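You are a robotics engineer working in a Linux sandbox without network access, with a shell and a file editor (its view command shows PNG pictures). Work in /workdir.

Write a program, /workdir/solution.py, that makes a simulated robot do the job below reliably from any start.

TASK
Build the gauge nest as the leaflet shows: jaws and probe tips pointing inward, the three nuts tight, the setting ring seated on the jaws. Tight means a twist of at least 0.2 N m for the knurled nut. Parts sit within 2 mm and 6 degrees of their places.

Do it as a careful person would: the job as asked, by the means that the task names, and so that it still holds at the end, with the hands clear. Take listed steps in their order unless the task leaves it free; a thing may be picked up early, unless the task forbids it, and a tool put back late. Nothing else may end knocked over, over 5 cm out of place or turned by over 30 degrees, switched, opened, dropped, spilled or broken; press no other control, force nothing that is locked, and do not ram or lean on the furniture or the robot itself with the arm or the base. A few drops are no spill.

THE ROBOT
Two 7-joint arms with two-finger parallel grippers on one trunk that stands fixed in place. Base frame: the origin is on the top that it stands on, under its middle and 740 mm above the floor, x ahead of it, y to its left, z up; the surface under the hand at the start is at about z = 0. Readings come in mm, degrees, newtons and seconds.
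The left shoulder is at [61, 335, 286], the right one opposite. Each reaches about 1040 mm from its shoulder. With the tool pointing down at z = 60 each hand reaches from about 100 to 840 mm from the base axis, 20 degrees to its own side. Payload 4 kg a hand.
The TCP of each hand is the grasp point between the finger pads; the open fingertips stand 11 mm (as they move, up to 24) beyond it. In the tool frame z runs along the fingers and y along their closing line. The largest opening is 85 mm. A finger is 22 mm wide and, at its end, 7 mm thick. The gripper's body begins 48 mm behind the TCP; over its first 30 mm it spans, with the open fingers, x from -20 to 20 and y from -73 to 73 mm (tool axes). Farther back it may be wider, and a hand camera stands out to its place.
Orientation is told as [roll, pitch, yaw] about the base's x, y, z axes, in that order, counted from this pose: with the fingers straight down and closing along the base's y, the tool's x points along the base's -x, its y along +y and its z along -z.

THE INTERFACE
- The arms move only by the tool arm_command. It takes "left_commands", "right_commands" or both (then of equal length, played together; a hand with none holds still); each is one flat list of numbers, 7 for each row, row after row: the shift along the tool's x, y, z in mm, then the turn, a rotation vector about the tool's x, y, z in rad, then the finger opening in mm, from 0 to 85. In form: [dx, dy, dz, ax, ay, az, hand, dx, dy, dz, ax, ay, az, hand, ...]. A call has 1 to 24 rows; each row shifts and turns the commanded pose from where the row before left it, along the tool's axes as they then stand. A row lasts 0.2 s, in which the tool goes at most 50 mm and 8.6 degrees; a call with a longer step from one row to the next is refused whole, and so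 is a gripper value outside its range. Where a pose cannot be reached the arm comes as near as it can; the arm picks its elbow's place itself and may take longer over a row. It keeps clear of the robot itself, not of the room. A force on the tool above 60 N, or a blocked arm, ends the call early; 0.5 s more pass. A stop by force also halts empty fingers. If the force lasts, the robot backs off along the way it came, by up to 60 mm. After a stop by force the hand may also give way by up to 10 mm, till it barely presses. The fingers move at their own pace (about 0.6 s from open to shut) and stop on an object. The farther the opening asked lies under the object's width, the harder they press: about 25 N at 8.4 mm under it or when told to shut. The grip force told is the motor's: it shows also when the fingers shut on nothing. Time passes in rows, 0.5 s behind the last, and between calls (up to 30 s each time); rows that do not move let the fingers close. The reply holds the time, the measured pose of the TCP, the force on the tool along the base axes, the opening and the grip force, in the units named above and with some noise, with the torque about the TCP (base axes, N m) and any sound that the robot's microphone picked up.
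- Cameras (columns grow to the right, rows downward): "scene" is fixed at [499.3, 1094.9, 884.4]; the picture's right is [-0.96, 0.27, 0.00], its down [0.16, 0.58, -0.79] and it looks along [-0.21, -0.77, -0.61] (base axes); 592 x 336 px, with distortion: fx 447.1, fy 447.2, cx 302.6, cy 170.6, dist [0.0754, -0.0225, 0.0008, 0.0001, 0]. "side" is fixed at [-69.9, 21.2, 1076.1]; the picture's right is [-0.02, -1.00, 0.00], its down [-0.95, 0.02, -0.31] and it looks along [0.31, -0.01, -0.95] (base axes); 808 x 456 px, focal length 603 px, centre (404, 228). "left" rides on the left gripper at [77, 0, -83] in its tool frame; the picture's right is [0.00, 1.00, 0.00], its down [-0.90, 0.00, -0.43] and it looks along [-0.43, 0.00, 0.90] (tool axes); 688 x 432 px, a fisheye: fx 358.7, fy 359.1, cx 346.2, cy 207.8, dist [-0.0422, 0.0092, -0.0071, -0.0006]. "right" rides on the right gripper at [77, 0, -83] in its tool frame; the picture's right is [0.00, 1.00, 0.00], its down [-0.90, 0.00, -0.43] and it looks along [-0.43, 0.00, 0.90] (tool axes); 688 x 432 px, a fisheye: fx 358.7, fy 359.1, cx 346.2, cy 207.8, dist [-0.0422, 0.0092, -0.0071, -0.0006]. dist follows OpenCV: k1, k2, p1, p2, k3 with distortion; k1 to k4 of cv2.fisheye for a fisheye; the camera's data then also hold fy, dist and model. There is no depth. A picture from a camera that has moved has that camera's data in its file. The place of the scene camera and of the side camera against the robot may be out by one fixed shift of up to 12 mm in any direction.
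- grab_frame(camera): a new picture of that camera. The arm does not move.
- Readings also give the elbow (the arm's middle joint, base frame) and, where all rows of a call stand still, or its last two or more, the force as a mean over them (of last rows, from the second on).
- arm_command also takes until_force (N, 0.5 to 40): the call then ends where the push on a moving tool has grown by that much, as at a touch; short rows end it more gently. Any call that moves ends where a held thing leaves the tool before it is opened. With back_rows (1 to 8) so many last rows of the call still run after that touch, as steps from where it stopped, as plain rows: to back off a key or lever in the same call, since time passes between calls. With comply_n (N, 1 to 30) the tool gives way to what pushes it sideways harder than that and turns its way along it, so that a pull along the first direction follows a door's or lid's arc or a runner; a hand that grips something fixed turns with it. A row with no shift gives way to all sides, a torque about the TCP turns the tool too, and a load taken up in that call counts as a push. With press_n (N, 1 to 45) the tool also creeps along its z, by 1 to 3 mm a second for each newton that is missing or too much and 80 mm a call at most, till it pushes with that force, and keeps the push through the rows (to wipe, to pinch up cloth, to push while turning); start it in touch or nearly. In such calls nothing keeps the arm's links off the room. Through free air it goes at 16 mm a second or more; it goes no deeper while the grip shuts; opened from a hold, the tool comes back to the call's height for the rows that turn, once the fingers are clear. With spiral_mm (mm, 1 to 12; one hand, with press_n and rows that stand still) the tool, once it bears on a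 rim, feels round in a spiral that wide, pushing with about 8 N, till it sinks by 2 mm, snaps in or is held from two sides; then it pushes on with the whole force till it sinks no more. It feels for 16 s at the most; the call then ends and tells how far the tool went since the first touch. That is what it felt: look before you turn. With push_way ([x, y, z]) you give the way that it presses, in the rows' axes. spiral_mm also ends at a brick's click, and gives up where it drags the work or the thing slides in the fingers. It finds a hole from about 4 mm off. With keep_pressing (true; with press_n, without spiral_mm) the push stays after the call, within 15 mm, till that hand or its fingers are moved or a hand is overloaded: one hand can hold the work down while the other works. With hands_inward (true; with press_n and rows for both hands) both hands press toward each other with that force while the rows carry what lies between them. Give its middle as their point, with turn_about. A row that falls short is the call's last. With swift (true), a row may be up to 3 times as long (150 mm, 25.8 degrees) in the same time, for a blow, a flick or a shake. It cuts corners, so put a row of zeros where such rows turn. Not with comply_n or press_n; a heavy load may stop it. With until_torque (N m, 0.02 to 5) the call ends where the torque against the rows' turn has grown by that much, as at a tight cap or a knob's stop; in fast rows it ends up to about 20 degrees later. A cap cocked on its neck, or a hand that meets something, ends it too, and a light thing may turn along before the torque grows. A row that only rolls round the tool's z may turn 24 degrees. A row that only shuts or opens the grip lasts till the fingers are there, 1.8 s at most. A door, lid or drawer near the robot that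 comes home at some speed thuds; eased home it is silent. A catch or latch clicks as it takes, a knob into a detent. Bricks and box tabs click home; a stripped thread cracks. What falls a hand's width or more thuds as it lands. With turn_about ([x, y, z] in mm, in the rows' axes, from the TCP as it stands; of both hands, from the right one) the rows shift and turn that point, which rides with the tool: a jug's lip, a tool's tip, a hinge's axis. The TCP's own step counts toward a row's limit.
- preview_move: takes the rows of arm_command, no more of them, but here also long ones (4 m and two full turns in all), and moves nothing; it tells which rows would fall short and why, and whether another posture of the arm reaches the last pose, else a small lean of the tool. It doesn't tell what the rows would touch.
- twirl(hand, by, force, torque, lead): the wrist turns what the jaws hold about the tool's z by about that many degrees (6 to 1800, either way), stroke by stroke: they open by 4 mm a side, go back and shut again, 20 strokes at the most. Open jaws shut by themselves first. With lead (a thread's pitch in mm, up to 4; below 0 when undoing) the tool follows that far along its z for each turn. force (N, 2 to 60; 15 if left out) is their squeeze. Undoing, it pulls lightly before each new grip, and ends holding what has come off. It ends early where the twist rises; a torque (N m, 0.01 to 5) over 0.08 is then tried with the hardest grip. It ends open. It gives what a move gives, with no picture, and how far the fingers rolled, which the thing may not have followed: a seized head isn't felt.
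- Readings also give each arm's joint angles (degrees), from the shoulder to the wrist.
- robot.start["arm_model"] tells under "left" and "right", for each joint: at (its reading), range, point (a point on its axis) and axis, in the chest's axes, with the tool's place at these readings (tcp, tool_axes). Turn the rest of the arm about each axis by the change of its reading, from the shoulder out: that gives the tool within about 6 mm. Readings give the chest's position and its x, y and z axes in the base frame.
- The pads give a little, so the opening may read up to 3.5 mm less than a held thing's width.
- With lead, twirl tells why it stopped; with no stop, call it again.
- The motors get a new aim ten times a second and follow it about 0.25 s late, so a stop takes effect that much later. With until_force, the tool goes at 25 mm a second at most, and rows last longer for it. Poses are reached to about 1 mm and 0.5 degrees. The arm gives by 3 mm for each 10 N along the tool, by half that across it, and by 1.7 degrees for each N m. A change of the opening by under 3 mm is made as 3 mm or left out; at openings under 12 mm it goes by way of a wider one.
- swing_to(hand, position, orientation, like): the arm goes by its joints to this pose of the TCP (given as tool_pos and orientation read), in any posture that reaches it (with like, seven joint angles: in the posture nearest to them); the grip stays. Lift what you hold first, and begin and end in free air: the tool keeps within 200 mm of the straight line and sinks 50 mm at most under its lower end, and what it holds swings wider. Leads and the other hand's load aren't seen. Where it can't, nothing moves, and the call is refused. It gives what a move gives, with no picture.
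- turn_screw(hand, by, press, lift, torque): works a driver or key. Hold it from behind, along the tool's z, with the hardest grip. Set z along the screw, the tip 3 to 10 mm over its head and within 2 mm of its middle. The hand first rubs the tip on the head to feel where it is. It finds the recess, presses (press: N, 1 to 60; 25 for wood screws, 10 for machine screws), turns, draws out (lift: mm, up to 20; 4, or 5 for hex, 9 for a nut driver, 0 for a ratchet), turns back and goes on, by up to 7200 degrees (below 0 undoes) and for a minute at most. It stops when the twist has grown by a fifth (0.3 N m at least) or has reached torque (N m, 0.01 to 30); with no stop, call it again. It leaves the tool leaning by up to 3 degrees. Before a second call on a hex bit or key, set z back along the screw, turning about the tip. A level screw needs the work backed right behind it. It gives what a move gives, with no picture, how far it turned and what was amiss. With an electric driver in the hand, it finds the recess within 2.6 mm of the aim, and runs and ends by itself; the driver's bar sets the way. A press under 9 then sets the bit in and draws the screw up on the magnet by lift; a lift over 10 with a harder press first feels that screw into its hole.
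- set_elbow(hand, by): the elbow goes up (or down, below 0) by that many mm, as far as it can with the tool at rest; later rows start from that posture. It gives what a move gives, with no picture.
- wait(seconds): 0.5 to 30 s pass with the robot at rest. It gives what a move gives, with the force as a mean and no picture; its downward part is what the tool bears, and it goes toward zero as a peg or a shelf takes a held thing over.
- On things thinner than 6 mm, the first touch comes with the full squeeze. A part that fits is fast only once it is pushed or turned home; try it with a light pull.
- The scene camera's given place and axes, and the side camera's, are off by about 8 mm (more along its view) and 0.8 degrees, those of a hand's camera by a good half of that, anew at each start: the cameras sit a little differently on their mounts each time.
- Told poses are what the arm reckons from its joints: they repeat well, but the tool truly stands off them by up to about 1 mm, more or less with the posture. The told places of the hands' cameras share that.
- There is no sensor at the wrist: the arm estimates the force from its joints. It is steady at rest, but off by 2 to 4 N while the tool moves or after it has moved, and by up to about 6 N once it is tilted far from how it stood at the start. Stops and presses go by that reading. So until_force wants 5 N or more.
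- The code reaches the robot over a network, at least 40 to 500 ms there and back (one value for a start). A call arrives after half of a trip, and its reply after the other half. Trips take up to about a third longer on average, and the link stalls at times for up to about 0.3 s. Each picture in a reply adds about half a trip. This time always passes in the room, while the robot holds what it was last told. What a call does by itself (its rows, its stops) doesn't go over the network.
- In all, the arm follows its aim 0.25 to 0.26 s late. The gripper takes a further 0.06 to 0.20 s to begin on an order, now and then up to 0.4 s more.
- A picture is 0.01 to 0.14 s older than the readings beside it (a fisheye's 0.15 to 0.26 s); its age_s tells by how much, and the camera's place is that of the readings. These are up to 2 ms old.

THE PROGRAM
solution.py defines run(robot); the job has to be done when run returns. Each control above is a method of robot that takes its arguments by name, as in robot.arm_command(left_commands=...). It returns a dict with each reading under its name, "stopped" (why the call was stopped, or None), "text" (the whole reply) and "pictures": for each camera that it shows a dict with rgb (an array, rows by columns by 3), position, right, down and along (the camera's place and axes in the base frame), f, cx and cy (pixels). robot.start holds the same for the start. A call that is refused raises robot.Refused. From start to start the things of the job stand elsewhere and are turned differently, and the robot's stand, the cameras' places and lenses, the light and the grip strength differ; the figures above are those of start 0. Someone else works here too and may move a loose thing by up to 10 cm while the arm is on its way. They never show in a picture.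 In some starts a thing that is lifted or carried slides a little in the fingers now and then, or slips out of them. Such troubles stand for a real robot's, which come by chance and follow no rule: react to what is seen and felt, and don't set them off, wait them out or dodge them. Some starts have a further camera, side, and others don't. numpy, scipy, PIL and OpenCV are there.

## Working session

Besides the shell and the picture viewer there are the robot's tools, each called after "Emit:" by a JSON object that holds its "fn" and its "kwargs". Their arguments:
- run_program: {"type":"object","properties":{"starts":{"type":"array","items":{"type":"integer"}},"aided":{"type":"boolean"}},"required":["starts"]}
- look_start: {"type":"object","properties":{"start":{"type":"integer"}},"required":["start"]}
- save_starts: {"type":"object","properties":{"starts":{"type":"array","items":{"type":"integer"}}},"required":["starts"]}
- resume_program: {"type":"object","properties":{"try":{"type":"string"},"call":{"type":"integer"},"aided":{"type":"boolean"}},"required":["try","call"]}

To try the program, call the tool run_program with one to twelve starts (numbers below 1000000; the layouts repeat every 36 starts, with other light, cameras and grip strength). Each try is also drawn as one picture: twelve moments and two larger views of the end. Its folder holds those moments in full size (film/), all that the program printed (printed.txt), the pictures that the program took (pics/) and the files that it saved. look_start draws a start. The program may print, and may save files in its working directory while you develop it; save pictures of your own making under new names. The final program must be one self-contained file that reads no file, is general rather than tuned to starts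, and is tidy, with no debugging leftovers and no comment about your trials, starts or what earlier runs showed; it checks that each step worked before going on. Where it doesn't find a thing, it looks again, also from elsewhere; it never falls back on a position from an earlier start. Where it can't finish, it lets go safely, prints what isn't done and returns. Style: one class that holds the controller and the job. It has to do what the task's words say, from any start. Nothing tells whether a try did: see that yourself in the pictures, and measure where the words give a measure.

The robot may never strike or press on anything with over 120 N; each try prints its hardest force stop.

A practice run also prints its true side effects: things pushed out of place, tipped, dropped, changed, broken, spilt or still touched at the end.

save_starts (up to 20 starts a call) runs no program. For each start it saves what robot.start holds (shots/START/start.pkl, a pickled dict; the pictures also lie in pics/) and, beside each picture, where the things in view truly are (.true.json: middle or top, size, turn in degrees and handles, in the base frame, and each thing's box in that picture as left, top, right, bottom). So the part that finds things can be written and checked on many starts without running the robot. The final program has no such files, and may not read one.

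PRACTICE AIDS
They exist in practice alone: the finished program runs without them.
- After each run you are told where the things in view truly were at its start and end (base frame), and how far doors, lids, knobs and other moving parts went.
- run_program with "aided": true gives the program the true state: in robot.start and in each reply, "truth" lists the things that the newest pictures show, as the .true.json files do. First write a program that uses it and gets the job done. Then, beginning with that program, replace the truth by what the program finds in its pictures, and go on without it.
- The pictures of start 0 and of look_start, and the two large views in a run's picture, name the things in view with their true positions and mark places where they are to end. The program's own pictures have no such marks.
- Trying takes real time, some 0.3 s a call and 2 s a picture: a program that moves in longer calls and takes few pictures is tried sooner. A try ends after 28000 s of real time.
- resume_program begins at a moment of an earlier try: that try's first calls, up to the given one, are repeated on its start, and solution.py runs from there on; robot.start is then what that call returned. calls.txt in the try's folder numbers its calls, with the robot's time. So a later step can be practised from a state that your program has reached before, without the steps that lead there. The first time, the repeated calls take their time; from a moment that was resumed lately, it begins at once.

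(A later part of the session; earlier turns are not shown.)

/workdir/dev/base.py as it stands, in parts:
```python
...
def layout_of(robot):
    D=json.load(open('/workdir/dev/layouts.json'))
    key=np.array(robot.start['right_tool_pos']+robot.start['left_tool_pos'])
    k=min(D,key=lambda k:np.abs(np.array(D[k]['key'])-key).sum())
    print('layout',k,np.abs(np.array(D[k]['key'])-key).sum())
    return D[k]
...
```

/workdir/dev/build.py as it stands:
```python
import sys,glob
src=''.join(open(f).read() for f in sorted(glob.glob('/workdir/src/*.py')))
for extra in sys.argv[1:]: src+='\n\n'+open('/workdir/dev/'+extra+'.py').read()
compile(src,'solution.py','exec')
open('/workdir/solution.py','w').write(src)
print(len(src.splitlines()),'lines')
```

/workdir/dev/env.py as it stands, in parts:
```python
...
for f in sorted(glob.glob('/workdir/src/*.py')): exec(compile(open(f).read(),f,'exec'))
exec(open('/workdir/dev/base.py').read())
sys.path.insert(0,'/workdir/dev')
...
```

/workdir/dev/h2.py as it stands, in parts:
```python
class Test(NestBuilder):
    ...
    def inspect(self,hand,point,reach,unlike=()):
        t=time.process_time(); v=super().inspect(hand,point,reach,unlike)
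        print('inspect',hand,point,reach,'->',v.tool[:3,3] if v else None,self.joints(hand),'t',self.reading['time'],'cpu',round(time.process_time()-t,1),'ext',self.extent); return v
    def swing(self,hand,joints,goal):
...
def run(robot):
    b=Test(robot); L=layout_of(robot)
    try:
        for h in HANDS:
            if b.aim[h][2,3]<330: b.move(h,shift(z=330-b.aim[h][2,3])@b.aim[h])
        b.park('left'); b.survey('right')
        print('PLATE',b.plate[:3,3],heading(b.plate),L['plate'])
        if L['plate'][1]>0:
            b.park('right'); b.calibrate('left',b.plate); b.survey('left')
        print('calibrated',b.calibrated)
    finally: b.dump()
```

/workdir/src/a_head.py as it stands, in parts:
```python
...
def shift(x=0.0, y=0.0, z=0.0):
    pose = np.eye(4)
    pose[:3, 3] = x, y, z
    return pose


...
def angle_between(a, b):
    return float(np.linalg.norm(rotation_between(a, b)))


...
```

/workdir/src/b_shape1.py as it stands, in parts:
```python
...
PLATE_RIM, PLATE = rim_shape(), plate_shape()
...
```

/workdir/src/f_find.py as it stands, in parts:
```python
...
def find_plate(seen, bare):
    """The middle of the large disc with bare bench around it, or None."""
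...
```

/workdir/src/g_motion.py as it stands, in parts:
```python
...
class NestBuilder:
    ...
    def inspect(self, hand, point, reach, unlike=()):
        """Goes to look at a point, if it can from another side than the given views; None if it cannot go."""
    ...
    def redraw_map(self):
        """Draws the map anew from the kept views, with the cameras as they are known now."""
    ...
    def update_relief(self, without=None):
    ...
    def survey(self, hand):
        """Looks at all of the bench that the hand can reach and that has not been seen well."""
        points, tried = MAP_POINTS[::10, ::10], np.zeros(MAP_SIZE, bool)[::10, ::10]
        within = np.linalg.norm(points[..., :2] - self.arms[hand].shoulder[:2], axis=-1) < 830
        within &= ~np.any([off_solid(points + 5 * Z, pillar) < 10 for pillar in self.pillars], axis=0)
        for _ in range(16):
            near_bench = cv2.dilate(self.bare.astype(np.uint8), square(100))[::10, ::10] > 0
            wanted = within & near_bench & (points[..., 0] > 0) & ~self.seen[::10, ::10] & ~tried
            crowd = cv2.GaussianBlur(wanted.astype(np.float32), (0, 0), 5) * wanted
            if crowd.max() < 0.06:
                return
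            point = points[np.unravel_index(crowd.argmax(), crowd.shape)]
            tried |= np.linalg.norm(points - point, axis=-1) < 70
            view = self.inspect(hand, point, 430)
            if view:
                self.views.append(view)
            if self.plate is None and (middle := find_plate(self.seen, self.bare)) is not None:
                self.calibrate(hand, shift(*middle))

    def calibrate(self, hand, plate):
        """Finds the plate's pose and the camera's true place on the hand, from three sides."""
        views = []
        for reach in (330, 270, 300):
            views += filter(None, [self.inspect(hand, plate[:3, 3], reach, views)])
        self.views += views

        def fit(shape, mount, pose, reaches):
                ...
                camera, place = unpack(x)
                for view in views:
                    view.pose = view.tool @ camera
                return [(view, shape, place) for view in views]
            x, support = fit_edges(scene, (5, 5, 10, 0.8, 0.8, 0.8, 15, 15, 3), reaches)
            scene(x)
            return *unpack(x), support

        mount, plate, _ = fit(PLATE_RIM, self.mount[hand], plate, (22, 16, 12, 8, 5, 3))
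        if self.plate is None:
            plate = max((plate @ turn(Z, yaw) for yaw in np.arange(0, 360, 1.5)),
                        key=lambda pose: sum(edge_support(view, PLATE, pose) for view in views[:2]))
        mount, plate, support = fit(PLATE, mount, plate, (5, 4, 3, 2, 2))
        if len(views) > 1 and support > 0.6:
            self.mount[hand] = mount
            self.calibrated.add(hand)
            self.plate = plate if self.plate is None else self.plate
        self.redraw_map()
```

Emit:
{"fn": "run_program", "kwargs": {"starts": [1,4]}}

```text
start 1: the program crashed; ended at 97 s after 50 calls; force stops 0; side effects: none; picture: runs/010_start1/film.png
truly, at the start (base frame, mm): stepped jaw middle [498.0, 411.0, 12.0], turned -115.0 degrees; probe cradle middle [412.0, -220.0, 18.0], turned -167.0 degrees; gauge probe middle [150.0, -214.0, 7.0], turned 159.0 degrees; stepped jaw middle [375.0, 376.0, 12.0], turned 135.0 degrees; probe cradle middle [464.0, -38.0, 18.0], turned 161.0 degrees; gauge probe middle [210.0, -6.0, 7.0], turned -51.0 degrees; stepped jaw middle [210.0, 380.0, 12.0], turned 173.0 degrees; probe cradle middle [341.0, 43.0, 18.0], turned -90.0 degrees; gauge probe middle [279.0, -265.0, 7.0], turned -133.0 degrees; setting ring middle [93.0, -124.0, 13.0], turned 176.0 degrees; knurled nut middle [370.0, -74.0, 7.0], turned 12.0 degrees; knurled nut middle [478.0, 71.0, 7.0], turned 117.0 degrees; knurled nut middle [299.0, -58.0, 7.0], turned -125.0 degrees; leaflet middle [587.0, 700.0, 133.0], turned -90.0 degrees; rubber boot middle [393.0, 528.0, 35.0], turned 180.0 degrees; leaflet middle [615.0, 69.0, 133.0], turned -89.0 degrees
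truly, at the end (base frame, mm): stepped jaw middle [498.0, 411.0, 12.0], turned -115.0 degrees; probe cradle middle [412.0, -220.0, 18.0], turned -167.0 degrees; gauge probe middle [150.0, -214.0, 7.0], turned 159.0 degrees; stepped jaw middle [375.0, 376.0, 12.0], turned 135.0 degrees; probe cradle middle [464.0, -38.0, 18.0], turned 161.0 degrees; gauge probe middle [210.0, -6.0, 7.0], turned -51.0 degrees; stepped jaw middle [210.0, 380.0, 12.0], turned 173.0 degrees; probe cradle middle [341.0, 43.0, 18.0], turned -90.0 degrees; setting ring middle [93.0, -124.0, 13.0], turned 176.0 degrees; knurled nut middle [370.0, -74.0, 7.0], turned 12.0 degrees; knurled nut middle [478.0, 71.0, 7.0], turned 117.0 degrees; knurled nut middle [299.0, -58.0, 7.0], turned -125.0 degrees; steel ball middle [229.0, 553.0, 16.0], turned 180.0 degrees; steel ball middle [229.0, 517.0, 16.0], turned 180.0 degrees; steel ball middle [263.0, 553.0, 16.0], turned 180.0 degrees; steel ball middle [263.0, 517.0, 16.0], turned 180.0 degrees
-446.]), array([744., 998.]))
inspect right [336. 214.   0.] 300 -> None [ 71.7  28.7  -2.5  86.9  14.2  54.5 128.9] t 64.4 cpu 0.1 ext (array([ -54., -446.]), array([744., 998.]))
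inspect right [660. 200.   0.] 430 -> [526.9 200.1 305.6] [ 53.8  58.3   0.4  13.7  11.7  99.  129.4] t 74.2 cpu 0.3 ext (array([ -54., -446.]), array([744., 998.]))
inspect right [336. 214.   0.] 330 -> [266.6 174.2 220.4] [ 71.4  28.7  -3.1  86.9  14.6  54.5 128.7] t 81.0 cpu 0.4 ext (array([ -54., -446.]), array([744., 998.]))
inspect right [336. 214.   0.] 270 -> None [ 71.4  28.7  -3.1  86.9  14.6  54.5 128.7] t 81.0 cpu 0.1 ext (array([ -54., -446.]), array([744., 998.]))
inspect right [336. 214.   0.] 300 -> None [ 71.4  28.7  -3.1  86.9  14.6  54.5 128.7] t 81.0 cpu 0.1 ext (array([ -54., -446.]), array([744., 998.]))
inspect right [ 40. 440.   0.] 430 -> None [ 71.4  28.7  -3.1  86.9  14.6  54.5 128.7] t 81.0 cpu 0.0 ext (array([ -54., -446.]), array([744., 998.]))
inspect right [336. 212.   0.] 330 -> [267.  172.1 220.2] [ 71.3  28.5  -3.1  87.3  14.6  54.4 128.7] t 86.1 cpu 0.3 ext (array([ -54., -446.]), array([744., 998.]))
inspect right [336. 212.   0.] 270 -> None [ 71.3  28.5  -3.1  87.3  14.6  54.4 128.7] t 86.1 cpu 0.1 ext (array([ -54., -446.]), array([744., 998.]))
inspect right [336. 212.   0.] 300 -> None [ 71.3  28.5  -3.1  87.3  14.6  54.4 128.7] t 86.1 cpu 0.1 ext (array([ -54., -446.]), array([744., 998.]))
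inspect right [80.  0.  0.] 430 -> [122.9  24.2 329.4] [ 68.9  16.   -2.   86.  -10.5  90.9 139.9] t 92.8 cpu 0.3 ext (array([ -56., -446.]), array([744., 998.]))
inspect right [336. 212.   0.] 330 -> [267.  172.1 220.6] [ 74.3  28.2   1.6  87.7  11.8  53.5 130.8] t 96.7 cpu 0.3 ext (array([ -56., -446.]), array([744., 998.]))
inspect right [336. 212.   0.] 270 -> None [ 74.3  28.2   1.6  87.7  11.8  53.5 130.8] t 96.7 cpu 0.1 ext (array([ -56., -446.]), array([744., 998.]))
inspect right [336. 212.   0.] 300 -> None [ 74.3  28.2   1.6  87.7  11.8  53.5 130.8] t 96.7 cpu 0.1 ext (array([ -56., -446.]), array([744., 998.]))
Traceback (most recent call last):
  File "solution.py", line 1021, in run
    print('PLATE',b.plate[:3,3],heading(b.plate),L['plate'])
                  ~~~~~~~^^^^^^
TypeError: 'NoneType' object is not subscriptable

start 4: the program ran to its end; ended at 55 s after 24 calls; force stops 0; side effects: none; picture: runs/010_start4/film.png
truly, at the start (base frame, mm): stepped jaw middle [302.0, -350.0, 12.0], turned -93.0 degrees; probe cradle middle [442.0, -777.0, 18.0], turned -134.0 degrees; gauge probe middle [343.0, -699.0, 7.0], turned 177.0 degrees; stepped jaw middle [427.0, -303.0, 12.0], turned -84.0 degrees; probe cradle middle [88.0, -882.0, 18.0], turned -123.0 degrees; gauge probe middle [169.0, -838.0, 7.0], turned 63.0 degrees; stepped jaw middle [206.0, -395.0, 12.0], turned 66.0 degrees; probe cradle middle [361.0, -791.0, 18.0], turned 5.0 degrees; gauge probe middle [340.0, -1093.0, 7.0], turned -7.0 degrees; setting ring middle [133.0, -629.0, 13.0], turned -116.0 degrees; knurled nut middle [388.0, -1006.0, 7.0], turned 36.0 degrees; knurled nut middle [462.0, -631.0, 7.0], turned -24.0 degrees; knurled nut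 middle [222.0, -735.0, 7.0], turned -35.0 degrees; leaflet middle [587.0, 0.0, 133.0], turned -90.0 degrees; rubber boot middle [393.0, -172.0, 35.0], turned 180.0 degrees; cage ring middle [403.0, 37.0, 6.0], turned 180.0 degrees
truly, at the end (base frame, mm): stepped jaw middle [302.0, -350.0, 12.0], turned -93.0 degrees; probe cradle middle [442.0, -777.0, 18.0], turned -134.0 degrees; gauge probe middle [343.0, -699.0, 7.0], turned 177.0 degrees; stepped jaw middle [427.0, -303.0, 12.0], turned -84.0 degrees; probe cradle middle [88.0, -882.0, 18.0], turned -123.0 degrees; gauge probe middle [169.0, -838.0, 7.0], turned 63.0 degrees; stepped jaw middle [206.0, -395.0, 12.0], turned 66.0 degrees; probe cradle middle [361.0, -791.0, 18.0], turned 5.0 degrees; gauge probe middle [340.0, -1093.0, 7.0], turned -7.0 degrees; setting ring middle [133.0, -629.0, 13.0], turned -116.0 degrees; knurled nut middle [388.0, -1006.0, 7.0], turned 36.0 degrees; knurled nut middle [462.0, -631.0, 7.0], turned -24.0 degrees; knurled nut middle [222.0, -735.0, 7.0], turned -35.0 degrees; steel ball middle [263.0, -183.0, 16.0], turned 180.0 degrees; steel ball middle [297.0, -183.0, 16.0], turned 180.0 degrees; dust plug middle [313.0, 295.0, 15.0], turned 180.0 degrees
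layout 4 0.0
inspect right [ 240. -200.    0.] 430 -> [ 264.6 -242.1  329.2] [ 22.1 -11.8  -0.7 112.6  -0.1  79.2 -83. ] t 13.1 cpu 0.3 ext (array([  -52., -1134.]), array([748., 568.]))
inspect right [ 800. -500.    0.] 430 -> None [ 22.1 -11.8  -0.7 112.6  -0.1  79.2 -83. ] t 13.1 cpu 0.0 ext (array([  -52., -1134.]), array([748., 568.]))
inspect right [ 360. -960.    0.] 430 -> [ 246.1 -893.9  305.2] [ -76.    32.2    3.1   64.6  -13.5   73.7 -128.9] t 22.3 cpu 0.3 ext (array([  -52., -1136.]), array([748., 568.]))
inspect right [240. 160.   0.] 430 -> [264.1 118.  329.2] [  64.9   25.2   -0.5   69.9    0.    84.9 -125.4] t 33.5 cpu 0.4 ext (array([  -52., -1136.]), array([748., 622.]))
inspect right [ 540. -540.    0.] 430 -> [ 498.1 -563.6  329.1] [ -26.4   25.8    2.9   69.    -1.1   85.3 -120.7] t 43.3 cpu 0.3 ext (array([  -52., -1136.]), array([748., 622.]))
inspect right [ 336. -488.    0.] 330 -> [ 256.7 -487.5  221. ] [ -49.8   -8.4    3.6  133.8  -15.9   46.5 -116.2] t 50.5 cpu 0.4 ext (array([  -52., -1136.]), array([748., 622.]))
inspect right [ 336. -488.    0.] 270 -> None [ -49.8   -8.4    3.6  133.8  -15.9   46.5 -116.2] t 50.5 cpu 0.1 ext (array([  -52., -1136.]), array([748., 622.]))
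inspect right [ 336. -488.    0.] 300 -> [ 272.9 -487.5  195.2] [ -48.1   -3.7    2.   136.   -18.1   39.3 -116.3] t 54.1 cpu 0.3 ext (array([  -52., -1136.]), array([748., 622.]))
inspect right [120. 440.   0.] 430 -> None [ -48.1   -3.7    2.   136.   -18.1   39.3 -116.3] t 54.1 cpu 0.0 ext (array([  -58., -1144.]), array([748., 640.]))
inspect right [ 780. -320.    0.] 430 -> None [ -48.1   -3.7    2.   136.   -18.1   39.3 -116.3] t 54.1 cpu 0.1 ext (array([  -58., -1144.]), array([748., 640.]))
inspect right [220. 460.   0.] 430 -> None [ -48.1   -3.7    2.   136.   -18.1   39.3 -116.3] t 54.1 cpu 0.0 ext (array([  -58., -1144.]), array([748., 640.]))
inspect right [ 40. 440.   0.] 430 -> None [ -48.1   -3.7    2.   136.   -18.1   39.3 -116.3] t 54.1 cpu 0.0 ext (array([  -58., -1144.]), array([748., 640.]))
PLATE [ 334.6  -485.88    0.  ] 0.5565295417951748 [338.2, -488.4]
calibrated {'right'}
```

```bash
cd /workdir; cat runs/01[01]*/printed.txt | cut -c1-230
```

```text
layout 1 0.0
inspect right [ 580. -380.    0.] 430 -> [ 555.2 -337.3  329.1] [ -0.3  25.5   1.1  69.3  -0.3  85.1 121.3] t 10.7 cpu 0.3 ext (array([ -40.1, -446. ]), array([744., 998.]))
inspect right [336. 216.   0.] 330 -> None [ -0.3  25.5   1.1  69.3  -0.3  85.1 121.3] t 10.7 cpu 0.1 ext (array([ -40.1, -446. ]), array([744., 998.]))
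inspect right [336. 216.   0.] 270 -> None [ -0.3  25.5   1.1  69.3  -0.3  85.1 121.3] t 10.7 cpu 0.1 ext (array([ -40.1, -446. ]), array([744., 998.]))
inspect right [336. 216.   0.] 300 -> None [ -0.3  25.5   1.1  69.3  -0.3  85.1 121.3] t 10.7 cpu 0.1 ext (array([ -40.1, -446. ]), array([744., 998.]))
inspect right [ 160. -300.    0.] 430 -> [ 202.7 -324.7  329. ] [  1.1 -24.   -0.2 119.8  -0.2  84.  -31. ] t 21.1 cpu 0.3 ext (array([ -48., -446.]), array([744., 998.]))
inspect right [332. 216.   0.] 330 -> [262.9 175.4 220.6] [ 71.4  28.7  -3.7  86.9  14.9  54.5 127.9] t 35.0 cpu 1.6 ext (array([ -48., -446.]), array([744., 998.]))
inspect right [332. 216.   0.] 270 -> None [ 71.4  28.7  -3.7  86.9  14.9  54.5 127.9] t 35.0 cpu 0.1 ext (array([ -48., -446.]), array([744., 998.]))
inspect right [332. 216.   0.] 300 -> None [ 71.4  28.7  -3.7  86.9  14.9  54.5 127.9] t 35.0 cpu 0.1 ext (array([ -48., -446.]), array([744., 998.]))
inspect right [120. 120.   0.] 430 -> [ 77.8  95.3 329.2] [ 87.5  16.1   0.2  83.3  -0.1  80.8 122.5] t 41.0 cpu 0.3 ext (array([ -54., -446.]), array([744., 998.]))
inspect right [336. 214.   0.] 330 -> [267.5 173.9 220.6] [ 71.7  28.7  -2.5  86.9  14.2  54.5 128.9] t 44.4 cpu 0.3 ext (array([ -54., -446.]), array([744., 998.]))
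inspect right [336. 214.   0.] 270 -> None [ 71.7  28.7  -2.5  86.9  14.2  54.5 128.9] t 44.4 cpu 0.1 ext (array([ -54., -446.]), array([744., 998.]))
inspect right [336. 214.   0.] 300 -> None [ 71.7  28.7  -2.5  86.9  14.2  54.5 128.9] t 44.4 cpu 0.1 ext (array([ -54., -446.]), array([744., 998.]))
inspect right [120. 460.   0.] 430 -> None [ 71.7  28.7  -2.5  86.9  14.2  54.5 128.9] t 44.4 cpu 0.0 ext (array([ -54., -446.]), array([744., 998.]))
inspect right [336. 214.   0.] 330 -> [267.5 173.9 220.6] [ 71.7  28.7  -2.5  86.9  14.2  54.5 128.9] t 49.2 cpu 0.3 ext (array([ -54., -446.]), array([744., 998.]))
inspect right [336. 214.   0.] 270 -> None [ 71.7  28.7  -2.5  86.9  14.2  54.5 128.9] t 49.2 cpu 0.1 ext (array([ -54., -446.]), array([744., 998.]))
inspect right [336. 214.   0.] 300 -> None [ 71.7  28.7  -2.5  86.9  14.2  54.5 128.9] t 49.2 cpu 0.1 ext (array([ -54., -446.]), array([744., 998.]))
inspect right [760. 100.   0.] 430 -> None [ 71.7  28.7  -2.5  86.9  14.2  54.5 128.9] t 49.2 cpu 0.0 ext (array([ -54., -446.]), array([744., 998.]))
inspect right [336. 214.   0.] 330 -> [267.5 173.9 220.6] [ 71.7  28.7  -2.5  86.9  14.2  54.5 128.9] t 54.2 cpu 0.3 ext (array([ -54., -446.]), array([744., 998.]))
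inspect right [336. 214.   0.] 270 -> None [ 71.7  28.7  -2.5  86.9  14.2  54.5 128.9] t 54.2 cpu 0.2 ext (array([ -54., -446.]), array([744., 998.]))
inspect right [336. 214.   0.] 300 -> None [ 71.7  28.7  -2.5  86.9  14.2  54.5 128.9] t 54.2 cpu 0.1 ext (array([ -54., -446.]), array([744., 998.]))
inspect right [220. 440.   0.] 430 -> None [ 71.7  28.7  -2.5  86.9  14.2  54.5 128.9] t 54.2 cpu 0.0 ext (array([ -54., -446.]), array([744., 998.]))
inspect right [336. 214.   0.] 330 -> [267.5 173.9 220.6] [ 71.7  28.7  -2.5  86.9  14.2  54.5 128.9] t 59.3 cpu 0.3 ext (array([ -54., -446.]), array([744., 998.]))
inspect right [336. 214.   0.] 270 -> None [ 71.7  28.7  -2.5  86.9  14.2  54.5 128.9] t 59.3 cpu 0.1 ext (array([ -54., -446.]), array([744., 998.]))
inspect right [336. 214.   0.] 300 -> None [ 71.7  28.7  -2.5  86.9  14.2  54.5 128.9] t 59.3 cpu 0.1 ext (array([ -54., -446.]), array([744., 998.]))
inspect right [780.  20.   0.] 430 -> None [ 71.7  28.7  -2.5  86.9  14.2  54.5 128.9] t 59.3 cpu 0.0 ext (array([ -54., -446.]), array([744., 998.]))
inspect right [336. 214.   0.] 330 -> [267.5 173.9 220.6] [ 71.7  28.7  -2.5  86.9  14.2  54.5 128.9] t 64.4 cpu 0.3 ext (array([ -54., -446.]), array([744., 998.]))
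inspect right [336. 214.   0.] 270 -> None [ 71.7  28.7  -2.5  86.9  14.2  54.5 128.9] t 64.4 cpu 0.1 ext (array([ -54., -446.]), array([744., 998.]))
inspect right [336. 214.   0.] 300 -> None [ 71.7  28.7  -2.5  86.9  14.2  54.5 128.9] t 64.4 cpu 0.1 ext (array([ -54., -446.]), array([744., 998.]))
inspect right [660. 200.   0.] 430 -> [526.9 200.1 305.6] [ 53.8  58.3   0.4  13.7  11.7  99.  129.4] t 74.2 cpu 0.3 ext (array([ -54., -446.]), array([744., 998.]))
inspect right [336. 214.   0.] 330 -> [266.6 174.2 220.4] [ 71.4  28.7  -3.1  86.9  14.6  54.5 128.7] t 81.0 cpu 0.4 ext (array([ -54., -446.]), array([744., 998.]))
inspect right [336. 214.   0.] 270 -> None [ 71.4  28.7  -3.1  86.9  14.6  54.5 128.7] t 81.0 cpu 0.1 ext (array([ -54., -446.]), array([744., 998.]))
inspect right [336. 214.   0.] 300 -> None [ 71.4  28.7  -3.1  86.9  14.6  54.5 128.7] t 81.0 cpu 0.1 ext (array([ -54., -446.]), array([744., 998.]))
inspect right [ 40. 440.   0.] 430 -> None [ 71.4  28.7  -3.1  86.9  14.6  54.5 128.7] t 81.0 cpu 0.0 ext (array([ -54., -446.]), array([744., 998.]))
inspect right [336. 212.   0.] 330 -> [267.  172.1 220.2] [ 71.3  28.5  -3.1  87.3  14.6  54.4 128.7] t 86.1 cpu 0.3 ext (array([ -54., -446.]), array([744., 998.]))
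inspect right [336. 212.   0.] 270 -> None [ 71.3  28.5  -3.1  87.3  14.6  54.4 128.7] t 86.1 cpu 0.1 ext (array([ -54., -446.]), array([744., 998.]))
inspect right [336. 212.   0.] 300 -> None [ 71.3  28.5  -3.1  87.3  14.6  54.4 128.7] t 86.1 cpu 0.1 ext (array([ -54., -446.]), array([744., 998.]))
inspect right [80.  0.  0.] 430 -> [122.9  24.2 329.4] [ 68.9  16.   -2.   86.  -10.5  90.9 139.9] t 92.8 cpu 0.3 ext (array([ -56., -446.]), array([744., 998.]))
inspect right [336. 212.   0.] 330 -> [267.  172.1 220.6] [ 74.3  28.2   1.6  87.7  11.8  53.5 130.8] t 96.7 cpu 0.3 ext (array([ -56., -446.]), array([744., 998.]))
inspect right [336. 212.   0.] 270 -> None [ 74.3  28.2   1.6  87.7  11.8  53.5 130.8] t 96.7 cpu 0.1 ext (array([ -56., -446.]), array([744., 998.]))
inspect right [336. 212.   0.] 300 -> None [ 74.3  28.2   1.6  87.7  11.8  53.5 130.8] t 96.7 cpu 0.1 ext (array([ -56., -446.]), array([744., 998.]))
Traceback (most recent call last):
  File "solution.py", line 1021, in run
    print('PLATE',b.plate[:3,3],heading(b.plate),L['plate'])
                  ~~~~~~~^^^^^^
TypeError: 'NoneType' object is not subscriptable
layout 4 0.0
inspect right [ 240. -200.    0.] 430 -> [ 264.6 -242.1  329.2] [ 22.1 -11.8  -0.7 112.6  -0.1  79.2 -83. ] t 13.1 cpu 0.3 ext (array([  -52., -1134.]), array([748., 568.]))
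inspect right [ 800. -500.    0.] 430 -> None [ 22.1 -11.8  -0.7 112.6  -0.1  79.2 -83. ] t 13.1 cpu 0.0 ext (array([  -52., -1134.]), array([748., 568.]))
inspect right [ 360. -960.    0.] 430 -> [ 246.1 -893.9  305.2] [ -76.    32.2    3.1   64.6  -13.5   73.7 -128.9] t 22.3 cpu 0.3 ext (array([  -52., -1136.]), array([748., 568.]))
inspect right [240. 160.   0.] 430 -> [264.1 118.  329.2] [  64.9   25.2   -0.5   69.9    0.    84.9 -125.4] t 33.5 cpu 0.4 ext (array([  -52., -1136.]), array([748., 622.]))
inspect right [ 540. -540.    0.] 430 -> [ 498.1 -563.6  329.1] [ -26.4   25.8    2.9   69.    -1.1   85.3 -120.7] t 43.3 cpu 0.3 ext (array([  -52., -1136.]), array([748., 622.]))
inspect right [ 336. -488.    0.] 330 -> [ 256.7 -487.5  221. ] [ -49.8   -8.4    3.6  133.8  -15.9   46.5 -116.2] t 50.5 cpu 0.4 ext (array([  -52., -1136.]), array([748., 622.]))
inspect right [ 336. -488.    0.] 270 -> None [ -49.8   -8.4    3.6  133.8  -15.9   46.5 -116.2] t 50.5 cpu 0.1 ext (array([  -52., -1136.]), array([748., 622.]))
inspect right [ 336. -488.    0.] 300 -> [ 272.9 -487.5  195.2] [ -48.1   -3.7    2.   136.   -18.1   39.3 -116.3] t 54.1 cpu 0.3 ext (array([  -52., -1136.]), array([748., 622.]))
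inspect right [120. 440.   0.] 430 -> None [ -48.1   -3.7    2.   136.   -18.1   39.3 -116.3] t 54.1 cpu 0.0 ext (array([  -58., -1144.]), array([748., 640.]))
inspect right [ 780. -320.    0.] 430 -> None [ -48.1   -3.7    2.   136.   -18.1   39.3 -116.3] t 54.1 cpu 0.1 ext (array([  -58., -1144.]), array([748., 640.]))
inspect right [220. 460.   0.] 430 -> None [ -48.1   -3.7    2.   136.   -18.1   39.3 -116.3] t 54.1 cpu 0.0 ext (array([  -58., -1144.]), array([748., 640.]))
inspect right [ 40. 440.   0.] 430 -> None [ -48.1   -3.7    2.   136.   -18.1   39.3 -116.3] t 54.1 cpu 0.0 ext (array([  -58., -1144.]), array([748., 640.]))
PLATE [ 334.6  -485.88    0.  ] 0.5565295417951748 [338.2, -488.4]
calibrated {'right'}
```

```bash
cd /workdir; python3 - <<'E'
p='src/g_motion.py'; s=open(p).read()
s=s.replace('''            if self.plate is None and (middle := find_plate(self.seen, self.bare)) is not None:
                self.calibrate(hand, shift(*middle))

    def calibrate(self, hand, plate):
        """Finds the plate's pose and the camera's true place on the hand, from three sides."""
        views = []
        for reach in (330, 270, 300):
            views += filter(None, [self.inspect(hand, plate[:3, 3], reach, views)])
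        self.views += views
''','''            if not self.calibrated and (middle := find_plate(self.seen, self.bare)) is not None:
                self.plate = shift(*middle)
                self.update_relief()
                self.calibrate(hand)

    def calibrate(self, hand):
        """Finds the camera's true place on the hand, and the first time the plate's pose, from three sides."""
        views = []
        for reach in (330, 270, 300):
            views += filter(None, [self.inspect(hand, self.plate[:3, 3], reach, views)])
        if not any(angle_between(a.tool, b.tool) > 70 for a, b in itertools.combinations(views, 2)):
            return
''').replace("fit(PLATE_RIM, self.mount[hand], plate, (22","fit(PLATE_RIM, self.mount[hand], self.plate, (22").replace('''        if self.plate is None:
            plate = max(''','''        if not self.calibrated:
            plate = max(''').replace('''        if len(views) > 1 and support > 0.6:
            self.mount[hand] = mount
            self.calibrated.add(hand)
            self.plate = plate if self.plate is None else self.plate
        self.redraw_map()
''','''        if support > 0.6:
            self.mount[hand], self.plate = mount, self.plate if self.calibrated else plate
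            self.calibrated.add(hand)
            self.views += views
            self.redraw_map()
''')
open(p,'w').write(s)
p='dev/base.py'; s=open(p).read()
s=s.replace("    print('layout',k,","    log('layout',k,")
s+='''def log(*a):
    with open('log.txt','a') as f: print(*a,file=f)
'''
open(p,'w').write(s)
p='dev/h2.py'; s=open(p).read()
s=s.replace("print('inspect'","log('inspect'").replace("b.calibrate('left',b.plate)","b.calibrate('left')")
open(p,'w').write(s)
E
python3 dev/build.py base h2
```

```text
1030 lines
```

Emit:
{"fn": "run_program", "kwargs": {"starts": [2,13,25,19,21,7]}}

```text
start 2: the program crashed; ended at 3 s after 2 calls; force stops 0; side effects: none; picture: runs/011_start2/film.png
truly, at the start (base frame, mm): stepped jaw middle [176.0, -230.0, 12.0], turned -153.0 degrees; probe cradle middle [157.0, -610.0, 18.0], turned -124.0 degrees; gauge probe middle [266.0, -538.0, 7.0], turned 36.0 degrees; stepped jaw middle [190.0, -132.0, 12.0], turned 129.0 degrees; probe cradle middle [359.0, -484.0, 18.0], turned 114.0 degrees; gauge probe middle [373.0, -771.0, 7.0], turned 141.0 degrees; stepped jaw middle [221.0, -389.0, 12.0], turned 27.0 degrees; probe cradle middle [170.0, -772.0, 18.0], turned 32.0 degrees; gauge probe middle [409.0, -329.0, 19.0], turned 108.0 degrees; setting ring middle [493.0, -795.0, 13.0], turned 4.0 degrees; knurled nut middle [368.0, -548.0, 7.0], turned -165.0 degrees; knurled nut middle [431.0, -643.0, 7.0], turned 110.0 degrees; knurled nut middle [465.0, -389.0, 7.0], turned 40.0 degrees; rubber boot middle [393.0, 28.0, 35.0], turned -180.0 degrees; steel ball middle [297.0, 17.0, 16.0], turned -180.0 degrees; steel ball middle [263.0, 17.0, 16.0], turned -180.0 degrees
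truly, at the end (base frame, mm): stepped jaw middle [176.0, -230.0, 12.0], turned -153.0 degrees; probe cradle middle [157.0, -610.0, 18.0], turned -124.0 degrees; gauge probe middle [266.0, -538.0, 7.0], turned 36.0 degrees; stepped jaw middle [190.0, -132.0, 12.0], turned 129.0 degrees; probe cradle middle [359.0, -484.0, 18.0], turned 114.0 degrees; gauge probe middle [373.0, -771.0, 7.0], turned 141.0 degrees; stepped jaw middle [221.0, -389.0, 12.0], turned 27.0 degrees; probe cradle middle [170.0, -772.0, 18.0], turned 32.0 degrees; gauge probe middle [409.0, -329.0, 19.0], turned 108.0 degrees; setting ring middle [493.0, -795.0, 13.0], turned 4.0 degrees; knurled nut middle [368.0, -548.0, 7.0], turned -165.0 degrees; knurled nut middle [431.0, -643.0, 7.0], turned 110.0 degrees; knurled nut middle [465.0, -389.0, 7.0], turned 40.0 degrees; rubber boot middle [393.0, 28.0, 35.0], turned -180.0 degrees; leaflet middle [609.0, -405.0, 133.0], turned -94.0 degrees; steel ball middle [297.0, 17.0, 16.0], turned -180.0 degrees
Traceback (most recent call last):
  File "solution.py", line 1025, in run
    b.park('left'); b.survey('right')
    ~~~~~~^^^^^^^^
  File "solution.py", line 854, in park
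    raise Setback(f'no place to park the {hand} arm')
<run_path>.Setback: no place to park the left arm

start 13: the program ran to its end; ended at 130 s after 58 calls; force stops 0; side effects: none; picture: runs/011_start13/film.png
truly, at the start (base frame, mm): stepped jaw middle [391.0, 270.0, 12.0], turned -79.0 degrees; probe cradle middle [539.0, -292.0, 18.0], turned 164.0 degrees; gauge probe middle [256.0, 15.0, 12.0], turned -120.0 degrees; stepped jaw middle [436.0, -31.0, 12.0], turned 17.0 degrees; probe cradle middle [264.0, -450.0, 18.0], turned -148.0 degrees; gauge probe middle [99.0, -163.0, 7.0], turned -79.0 degrees; stepped jaw middle [440.0, 34.0, 12.0], turned -141.0 degrees; probe cradle middle [393.0, -470.0, 18.0], turned -171.0 degrees; gauge probe middle [158.0, -51.0, 7.0], turned -80.0 degrees; setting ring middle [390.0, -151.0, 13.0], turned 144.0 degrees; knurled nut middle [464.0, -317.0, 7.0], turned 59.0 degrees; knurled nut middle [135.0, -369.0, 7.0], turned -22.0 degrees; knurled nut middle [407.0, -269.0, 7.0], turned 37.0 degrees; leaflet middle [593.0, -32.0, 133.0], turned -87.0 degrees; probe rest middle [293.0, -282.0, 11.0], turned -90.0 degrees; rubber boot middle [393.0, 428.0, 35.0], turned 180.0 degrees
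truly, at the end (base frame, mm): stepped jaw middle [391.0, 270.0, 12.0], turned -79.0 degrees; probe cradle middle [539.0, -292.0, 18.0], turned 164.0 degrees; gauge probe middle [256.0, 15.0, 12.0], turned -120.0 degrees; stepped jaw middle [436.0, -31.0, 12.0], turned 17.0 degrees; probe cradle middle [264.0, -450.0, 18.0], turned -148.0 degrees; gauge probe middle [99.0, -163.0, 7.0], turned -79.0 degrees; stepped jaw middle [440.0, 34.0, 12.0], turned -141.0 degrees; probe cradle middle [393.0, -470.0, 18.0], turned -171.0 degrees; gauge probe middle [158.0, -51.0, 7.0], turned -80.0 degrees; setting ring middle [390.0, -151.0, 13.0], turned 144.0 degrees; knurled nut middle [464.0, -317.0, 7.0], turned 59.0 degrees; knurled nut middle [135.0, -369.0, 7.0], turned -22.0 degrees; knurled nut middle [407.0, -269.0, 7.0], turned 37.0 degrees; probe rest middle [293.0, -282.0, 11.0], turned -90.0 degrees; steel ball middle [229.0, 453.0, 16.0], turned 180.0 degrees; steel ball middle [229.0, 417.0, 16.0], turned 180.0 degrees
PLATE [338.24 111.41   0.  ] 0.08676703020969632 [338.2, 111.60000000000002]
calibrated {'left', 'right'}

start 25: the program ran to its end; ended at 111 s after 38 calls; force stops 0; side effects: none; picture: runs/011_start25/film.png
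truly, at the start (base frame, mm): stepped jaw middle [296.0, -377.0, 12.0], turned 153.0 degrees; probe cradle middle [157.0, -1091.0, 18.0], turned 74.0 degrees; gauge probe middle [306.0, -1105.0, 7.0], turned -130.0 degrees; stepped jaw middle [554.0, -406.0, 12.0], turned 154.0 degrees; probe cradle middle [157.0, -793.0, 18.0], turned 21.0 degrees; gauge probe middle [236.0, -803.0, 7.0], turned 37.0 degrees; stepped jaw middle [221.0, -696.0, 12.0], turned 66.0 degrees; probe cradle middle [392.0, -814.0, 18.0], turned -169.0 degrees; gauge probe middle [439.0, -1005.0, 7.0], turned -18.0 degrees; setting ring middle [66.0, -653.0, 13.0], turned 43.0 degrees; knurled nut middle [427.0, -884.0, 7.0], turned 0.0 degrees; knurled nut middle [330.0, -789.0, 7.0], turned -26.0 degrees; knurled nut middle [311.0, -708.0, 7.0], turned 161.0 degrees; leaflet middle [537.0, -50.0, 133.0], turned -90.0 degrees; cage ring middle [353.0, -13.0, 6.0], turned -180.0 degrees; inner race middle [350.0, 75.0, 17.0], turned -70.0 degrees
truly, at the end (base frame, mm): stepped jaw middle [296.0, -377.0, 12.0], turned 153.0 degrees; probe cradle middle [157.0, -1091.0, 18.0], turned 74.0 degrees; stepped jaw middle [554.0, -406.0, 12.0], turned 154.0 degrees; probe cradle middle [157.0, -793.0, 18.0], turned 21.0 degrees; gauge probe middle [236.0, -803.0, 7.0], turned 37.0 degrees; stepped jaw middle [221.0, -696.0, 12.0], turned 66.0 degrees; probe cradle middle [392.0, -814.0, 18.0], turned -169.0 degrees; gauge probe middle [439.0, -1005.0, 7.0], turned -18.0 degrees; setting ring middle [66.0, -653.0, 13.0], turned 43.0 degrees; knurled nut middle [427.0, -884.0, 7.0], turned 0.0 degrees; knurled nut middle [330.0, -789.0, 7.0], turned -26.0 degrees; knurled nut middle [311.0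, -708.0, 7.0], turned 161.0 degrees; leaflet middle [537.0, -50.0, 133.0], turned -90.0 degrees; dust plug middle [263.0, 245.0, 15.0], turned -180.0 degrees; ball cage middle [318.0, 160.0, 9.0], turned -98.0 degrees; outer race middle [213.0, 160.0, 13.0], turned -78.0 degrees
PLATE [ 288.03 -537.39    0.  ] 0.2571390090339854 [288.2, -538.4]
calibrated {'right'}

start 19: the program crashed; ended at 4 s after 2 calls; force stops 0; side effects: none; picture: runs/011_start19/film.png
truly, at the start (base frame, mm): stepped jaw middle [143.0, 21.0, 12.0], turned 78.0 degrees; probe cradle middle [53.0, -219.0, 18.0], turned -24.0 degrees; gauge probe middle [241.0, -678.0, 7.0], turned -91.0 degrees; stepped jaw middle [226.0, -35.0, 12.0], turned 150.0 degrees; probe cradle middle [38.0, -663.0, 18.0], turned -100.0 degrees; gauge probe middle [309.0, -392.0, 7.0], turned 93.0 degrees; stepped jaw middle [41.0, -146.0, 12.0], turned 166.0 degrees; probe cradle middle [344.0, -285.0, 18.0], turned 133.0 degrees; gauge probe middle [165.0, -467.0, 7.0], turned -137.0 degrees; setting ring middle [238.0, -379.0, 13.0], turned 86.0 degrees; knurled nut middle [310.0, -613.0, 7.0], turned 67.0 degrees; knurled nut middle [364.0, -353.0, 7.0], turned 93.0 degrees; knurled nut middle [329.0, -710.0, 7.0], turned -125.0 degrees; rubber boot middle [293.0, 128.0, 35.0], turned 180.0 degrees; leaflet middle [522.0, -285.0, 133.0], turned -89.0 degrees; steel ball middle [197.0, 117.0, 16.0], turned 180.0 degrees
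truly, at the end (base frame, mm): stepped jaw middle [143.0, 21.0, 12.0], turned 78.0 degrees; probe cradle middle [53.0, -219.0, 18.0], turned -24.0 degrees; gauge probe middle [241.0, -678.0, 7.0], turned -91.0 degrees; stepped jaw middle [226.0, -35.0, 12.0], turned 150.0 degrees; probe cradle middle [38.0, -663.0, 18.0], turned -100.0 degrees; gauge probe middle [309.0, -392.0, 7.0], turned 93.0 degrees; stepped jaw middle [41.0, -146.0, 12.0], turned 166.0 degrees; probe cradle middle [344.0, -285.0, 18.0], turned 133.0 degrees; gauge probe middle [165.0, -467.0, 7.0], turned -137.0 degrees; setting ring middle [238.0, -379.0, 13.0], turned 86.0 degrees; knurled nut middle [310.0, -613.0, 7.0], turned 67.0 degrees; knurled nut middle [364.0, -353.0, 7.0], turned 93.0 degrees; knurled nut middle [329.0, -710.0, 7.0], turned -125.0 degrees; rubber boot middle [293.0, 128.0, 35.0], turned 180.0 degrees; leaflet middle [522.0, -285.0, 133.0], turned -89.0 degrees; steel ball middle [197.0, 117.0, 16.0], turned 180.0 degrees
Traceback (most recent call last):
  File "solution.py", line 1025, in run
    b.park('left'); b.survey('right')
    ~~~~~~^^^^^^^^
  File "solution.py", line 854, in park
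    raise Setback(f'no place to park the {hand} arm')
<run_path>.Setback: no place to park the left arm

start 21: the program ran to its end; ended at 124 s after 52 calls; force stops 0; side effects: none; picture: runs/011_start21/film.png
truly, at the start (base frame, mm): stepped jaw middle [473.0, 395.0, 12.0], turned -96.0 degrees; probe cradle middle [409.0, -172.0, 18.0], turned 36.0 degrees; gauge probe middle [399.0, 30.0, 7.0], turned 149.0 degrees; stepped jaw middle [196.0, 323.0, 12.0], turned -133.0 degrees; probe cradle middle [539.0, -264.0, 18.0], turned -122.0 degrees; gauge probe middle [440.0, -32.0, 7.0], turned 5.0 degrees; stepped jaw middle [398.0, 343.0, 12.0], turned -116.0 degrees; probe cradle middle [430.0, 123.0, 18.0], turned 52.0 degrees; gauge probe middle [359.0, -355.0, 7.0], turned 18.0 degrees; setting ring middle [114.0, 18.0, 13.0], turned 22.0 degrees; knurled nut middle [327.0, -23.0, 7.0], turned 150.0 degrees; knurled nut middle [93.0, -214.0, 7.0], turned -56.0 degrees; knurled nut middle [420.0, -285.0, 7.0], turned 174.0 degrees; leaflet middle [587.0, 700.0, 133.0], turned -90.0 degrees; rubber boot middle [393.0, 528.0, 35.0], turned 180.0 degrees; cage ring middle [403.0, 737.0, 6.0], turned 180.0 degrees
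truly, at the end (base frame, mm): stepped jaw middle [473.0, 395.0, 12.0], turned -96.0 degrees; probe cradle middle [409.0, -172.0, 18.0], turned 36.0 degrees; gauge probe middle [399.0, 30.0, 7.0], turned 149.0 degrees; stepped jaw middle [196.0, 323.0, 12.0], turned -133.0 degrees; probe cradle middle [539.0, -264.0, 18.0], turned -122.0 degrees; gauge probe middle [440.0, -32.0, 7.0], turned 5.0 degrees; stepped jaw middle [398.0, 343.0, 12.0], turned -116.0 degrees; probe cradle middle [430.0, 123.0, 18.0], turned 52.0 degrees; gauge probe middle [359.0, -355.0, 7.0], turned 18.0 degrees; setting ring middle [114.0, 18.0, 13.0], turned 22.0 degrees; knurled nut middle [327.0, -23.0, 7.0], turned 150.0 degrees; knurled nut middle [93.0, -214.0, 7.0], turned -56.0 degrees; knurled nut middle [420.0, -285.0, 7.0], turned 174.0 degrees; leaflet middle [587.0, 700.0, 133.0], turned -90.0 degrees; inner race middle [400.0, 825.0, 17.0], turned -70.0 degrees; ball cage middle [368.0, 910.0, 9.0], turned -98.0 degrees
PLATE [337.81 212.19   0.  ] -0.6941471556284031 [338.2, 211.60000000000002]
calibrated {'right', 'left'}

start 7: the program crashed; ended at 3 s after 2 calls; force stops 0; side effects: none; picture: runs/011_start7/film.png
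truly, at the start (base frame, mm): stepped jaw middle [400.0, -404.0, 12.0], turned 142.0 degrees; probe cradle middle [331.0, -454.0, 18.0], turned 33.0 degrees; gauge probe middle [334.0, -532.0, 7.0], turned 38.0 degrees; stepped jaw middle [254.0, -124.0, 12.0], turned -167.0 degrees; probe cradle middle [326.0, -367.0, 18.0], turned 126.0 degrees; gauge probe middle [157.0, -342.0, 7.0], turned -78.0 degrees; stepped jaw middle [74.0, -121.0, 12.0], turned -148.0 degrees; probe cradle middle [415.0, -574.0, 18.0], turned -143.0 degrees; gauge probe middle [183.0, -762.0, 7.0], turned -109.0 degrees; setting ring middle [230.0, -475.0, 13.0], turned 8.0 degrees; knurled nut middle [404.0, -650.0, 7.0], turned 101.0 degrees; knurled nut middle [417.0, -494.0, 7.0], turned 78.0 degrees; knurled nut middle [402.0, -775.0, 7.0], turned 90.0 degrees; leaflet middle [560.0, -304.0, 133.0], turned -90.0 degrees; leaflet middle [537.0, 250.0, 133.0], turned -90.0 degrees; probe rest middle [243.0, -632.0, 11.0], turned -90.0 degrees
truly, at the end (base frame, mm): stepped jaw middle [400.0, -404.0, 12.0], turned 142.0 degrees; probe cradle middle [331.0, -454.0, 18.0], turned 33.0 degrees; gauge probe middle [334.0, -532.0, 7.0], turned 38.0 degrees; stepped jaw middle [254.0, -124.0, 12.0], turned -167.0 degrees; probe cradle middle [326.0, -367.0, 18.0], turned 126.0 degrees; gauge probe middle [157.0, -342.0, 7.0], turned -78.0 degrees; stepped jaw middle [74.0, -121.0, 12.0], turned -148.0 degrees; probe cradle middle [415.0, -574.0, 18.0], turned -143.0 degrees; gauge probe middle [183.0, -762.0, 7.0], turned -109.0 degrees; setting ring middle [230.0, -475.0, 13.0], turned 8.0 degrees; knurled nut middle [404.0, -650.0, 7.0], turned 101.0 degrees; knurled nut middle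 [417.0, -494.0, 7.0], turned 78.0 degrees; knurled nut middle [402.0, -775.0, 7.0], turned 90.0 degrees; leaflet middle [560.0, -304.0, 133.0], turned -90.0 degrees; leaflet middle [537.0, 250.0, 133.0], turned -90.0 degrees; rubber boot middle [343.0, 78.0, 35.0], turned 180.0 degrees
Traceback (most recent call last):
  File "solution.py", line 1025, in run
    b.park('left'); b.survey('right')
    ~~~~~~^^^^^^^^
  File "solution.py", line 854, in park
    raise Setback(f'no place to park the {hand} arm')
<run_path>.Setback: no place to park the left arm
```

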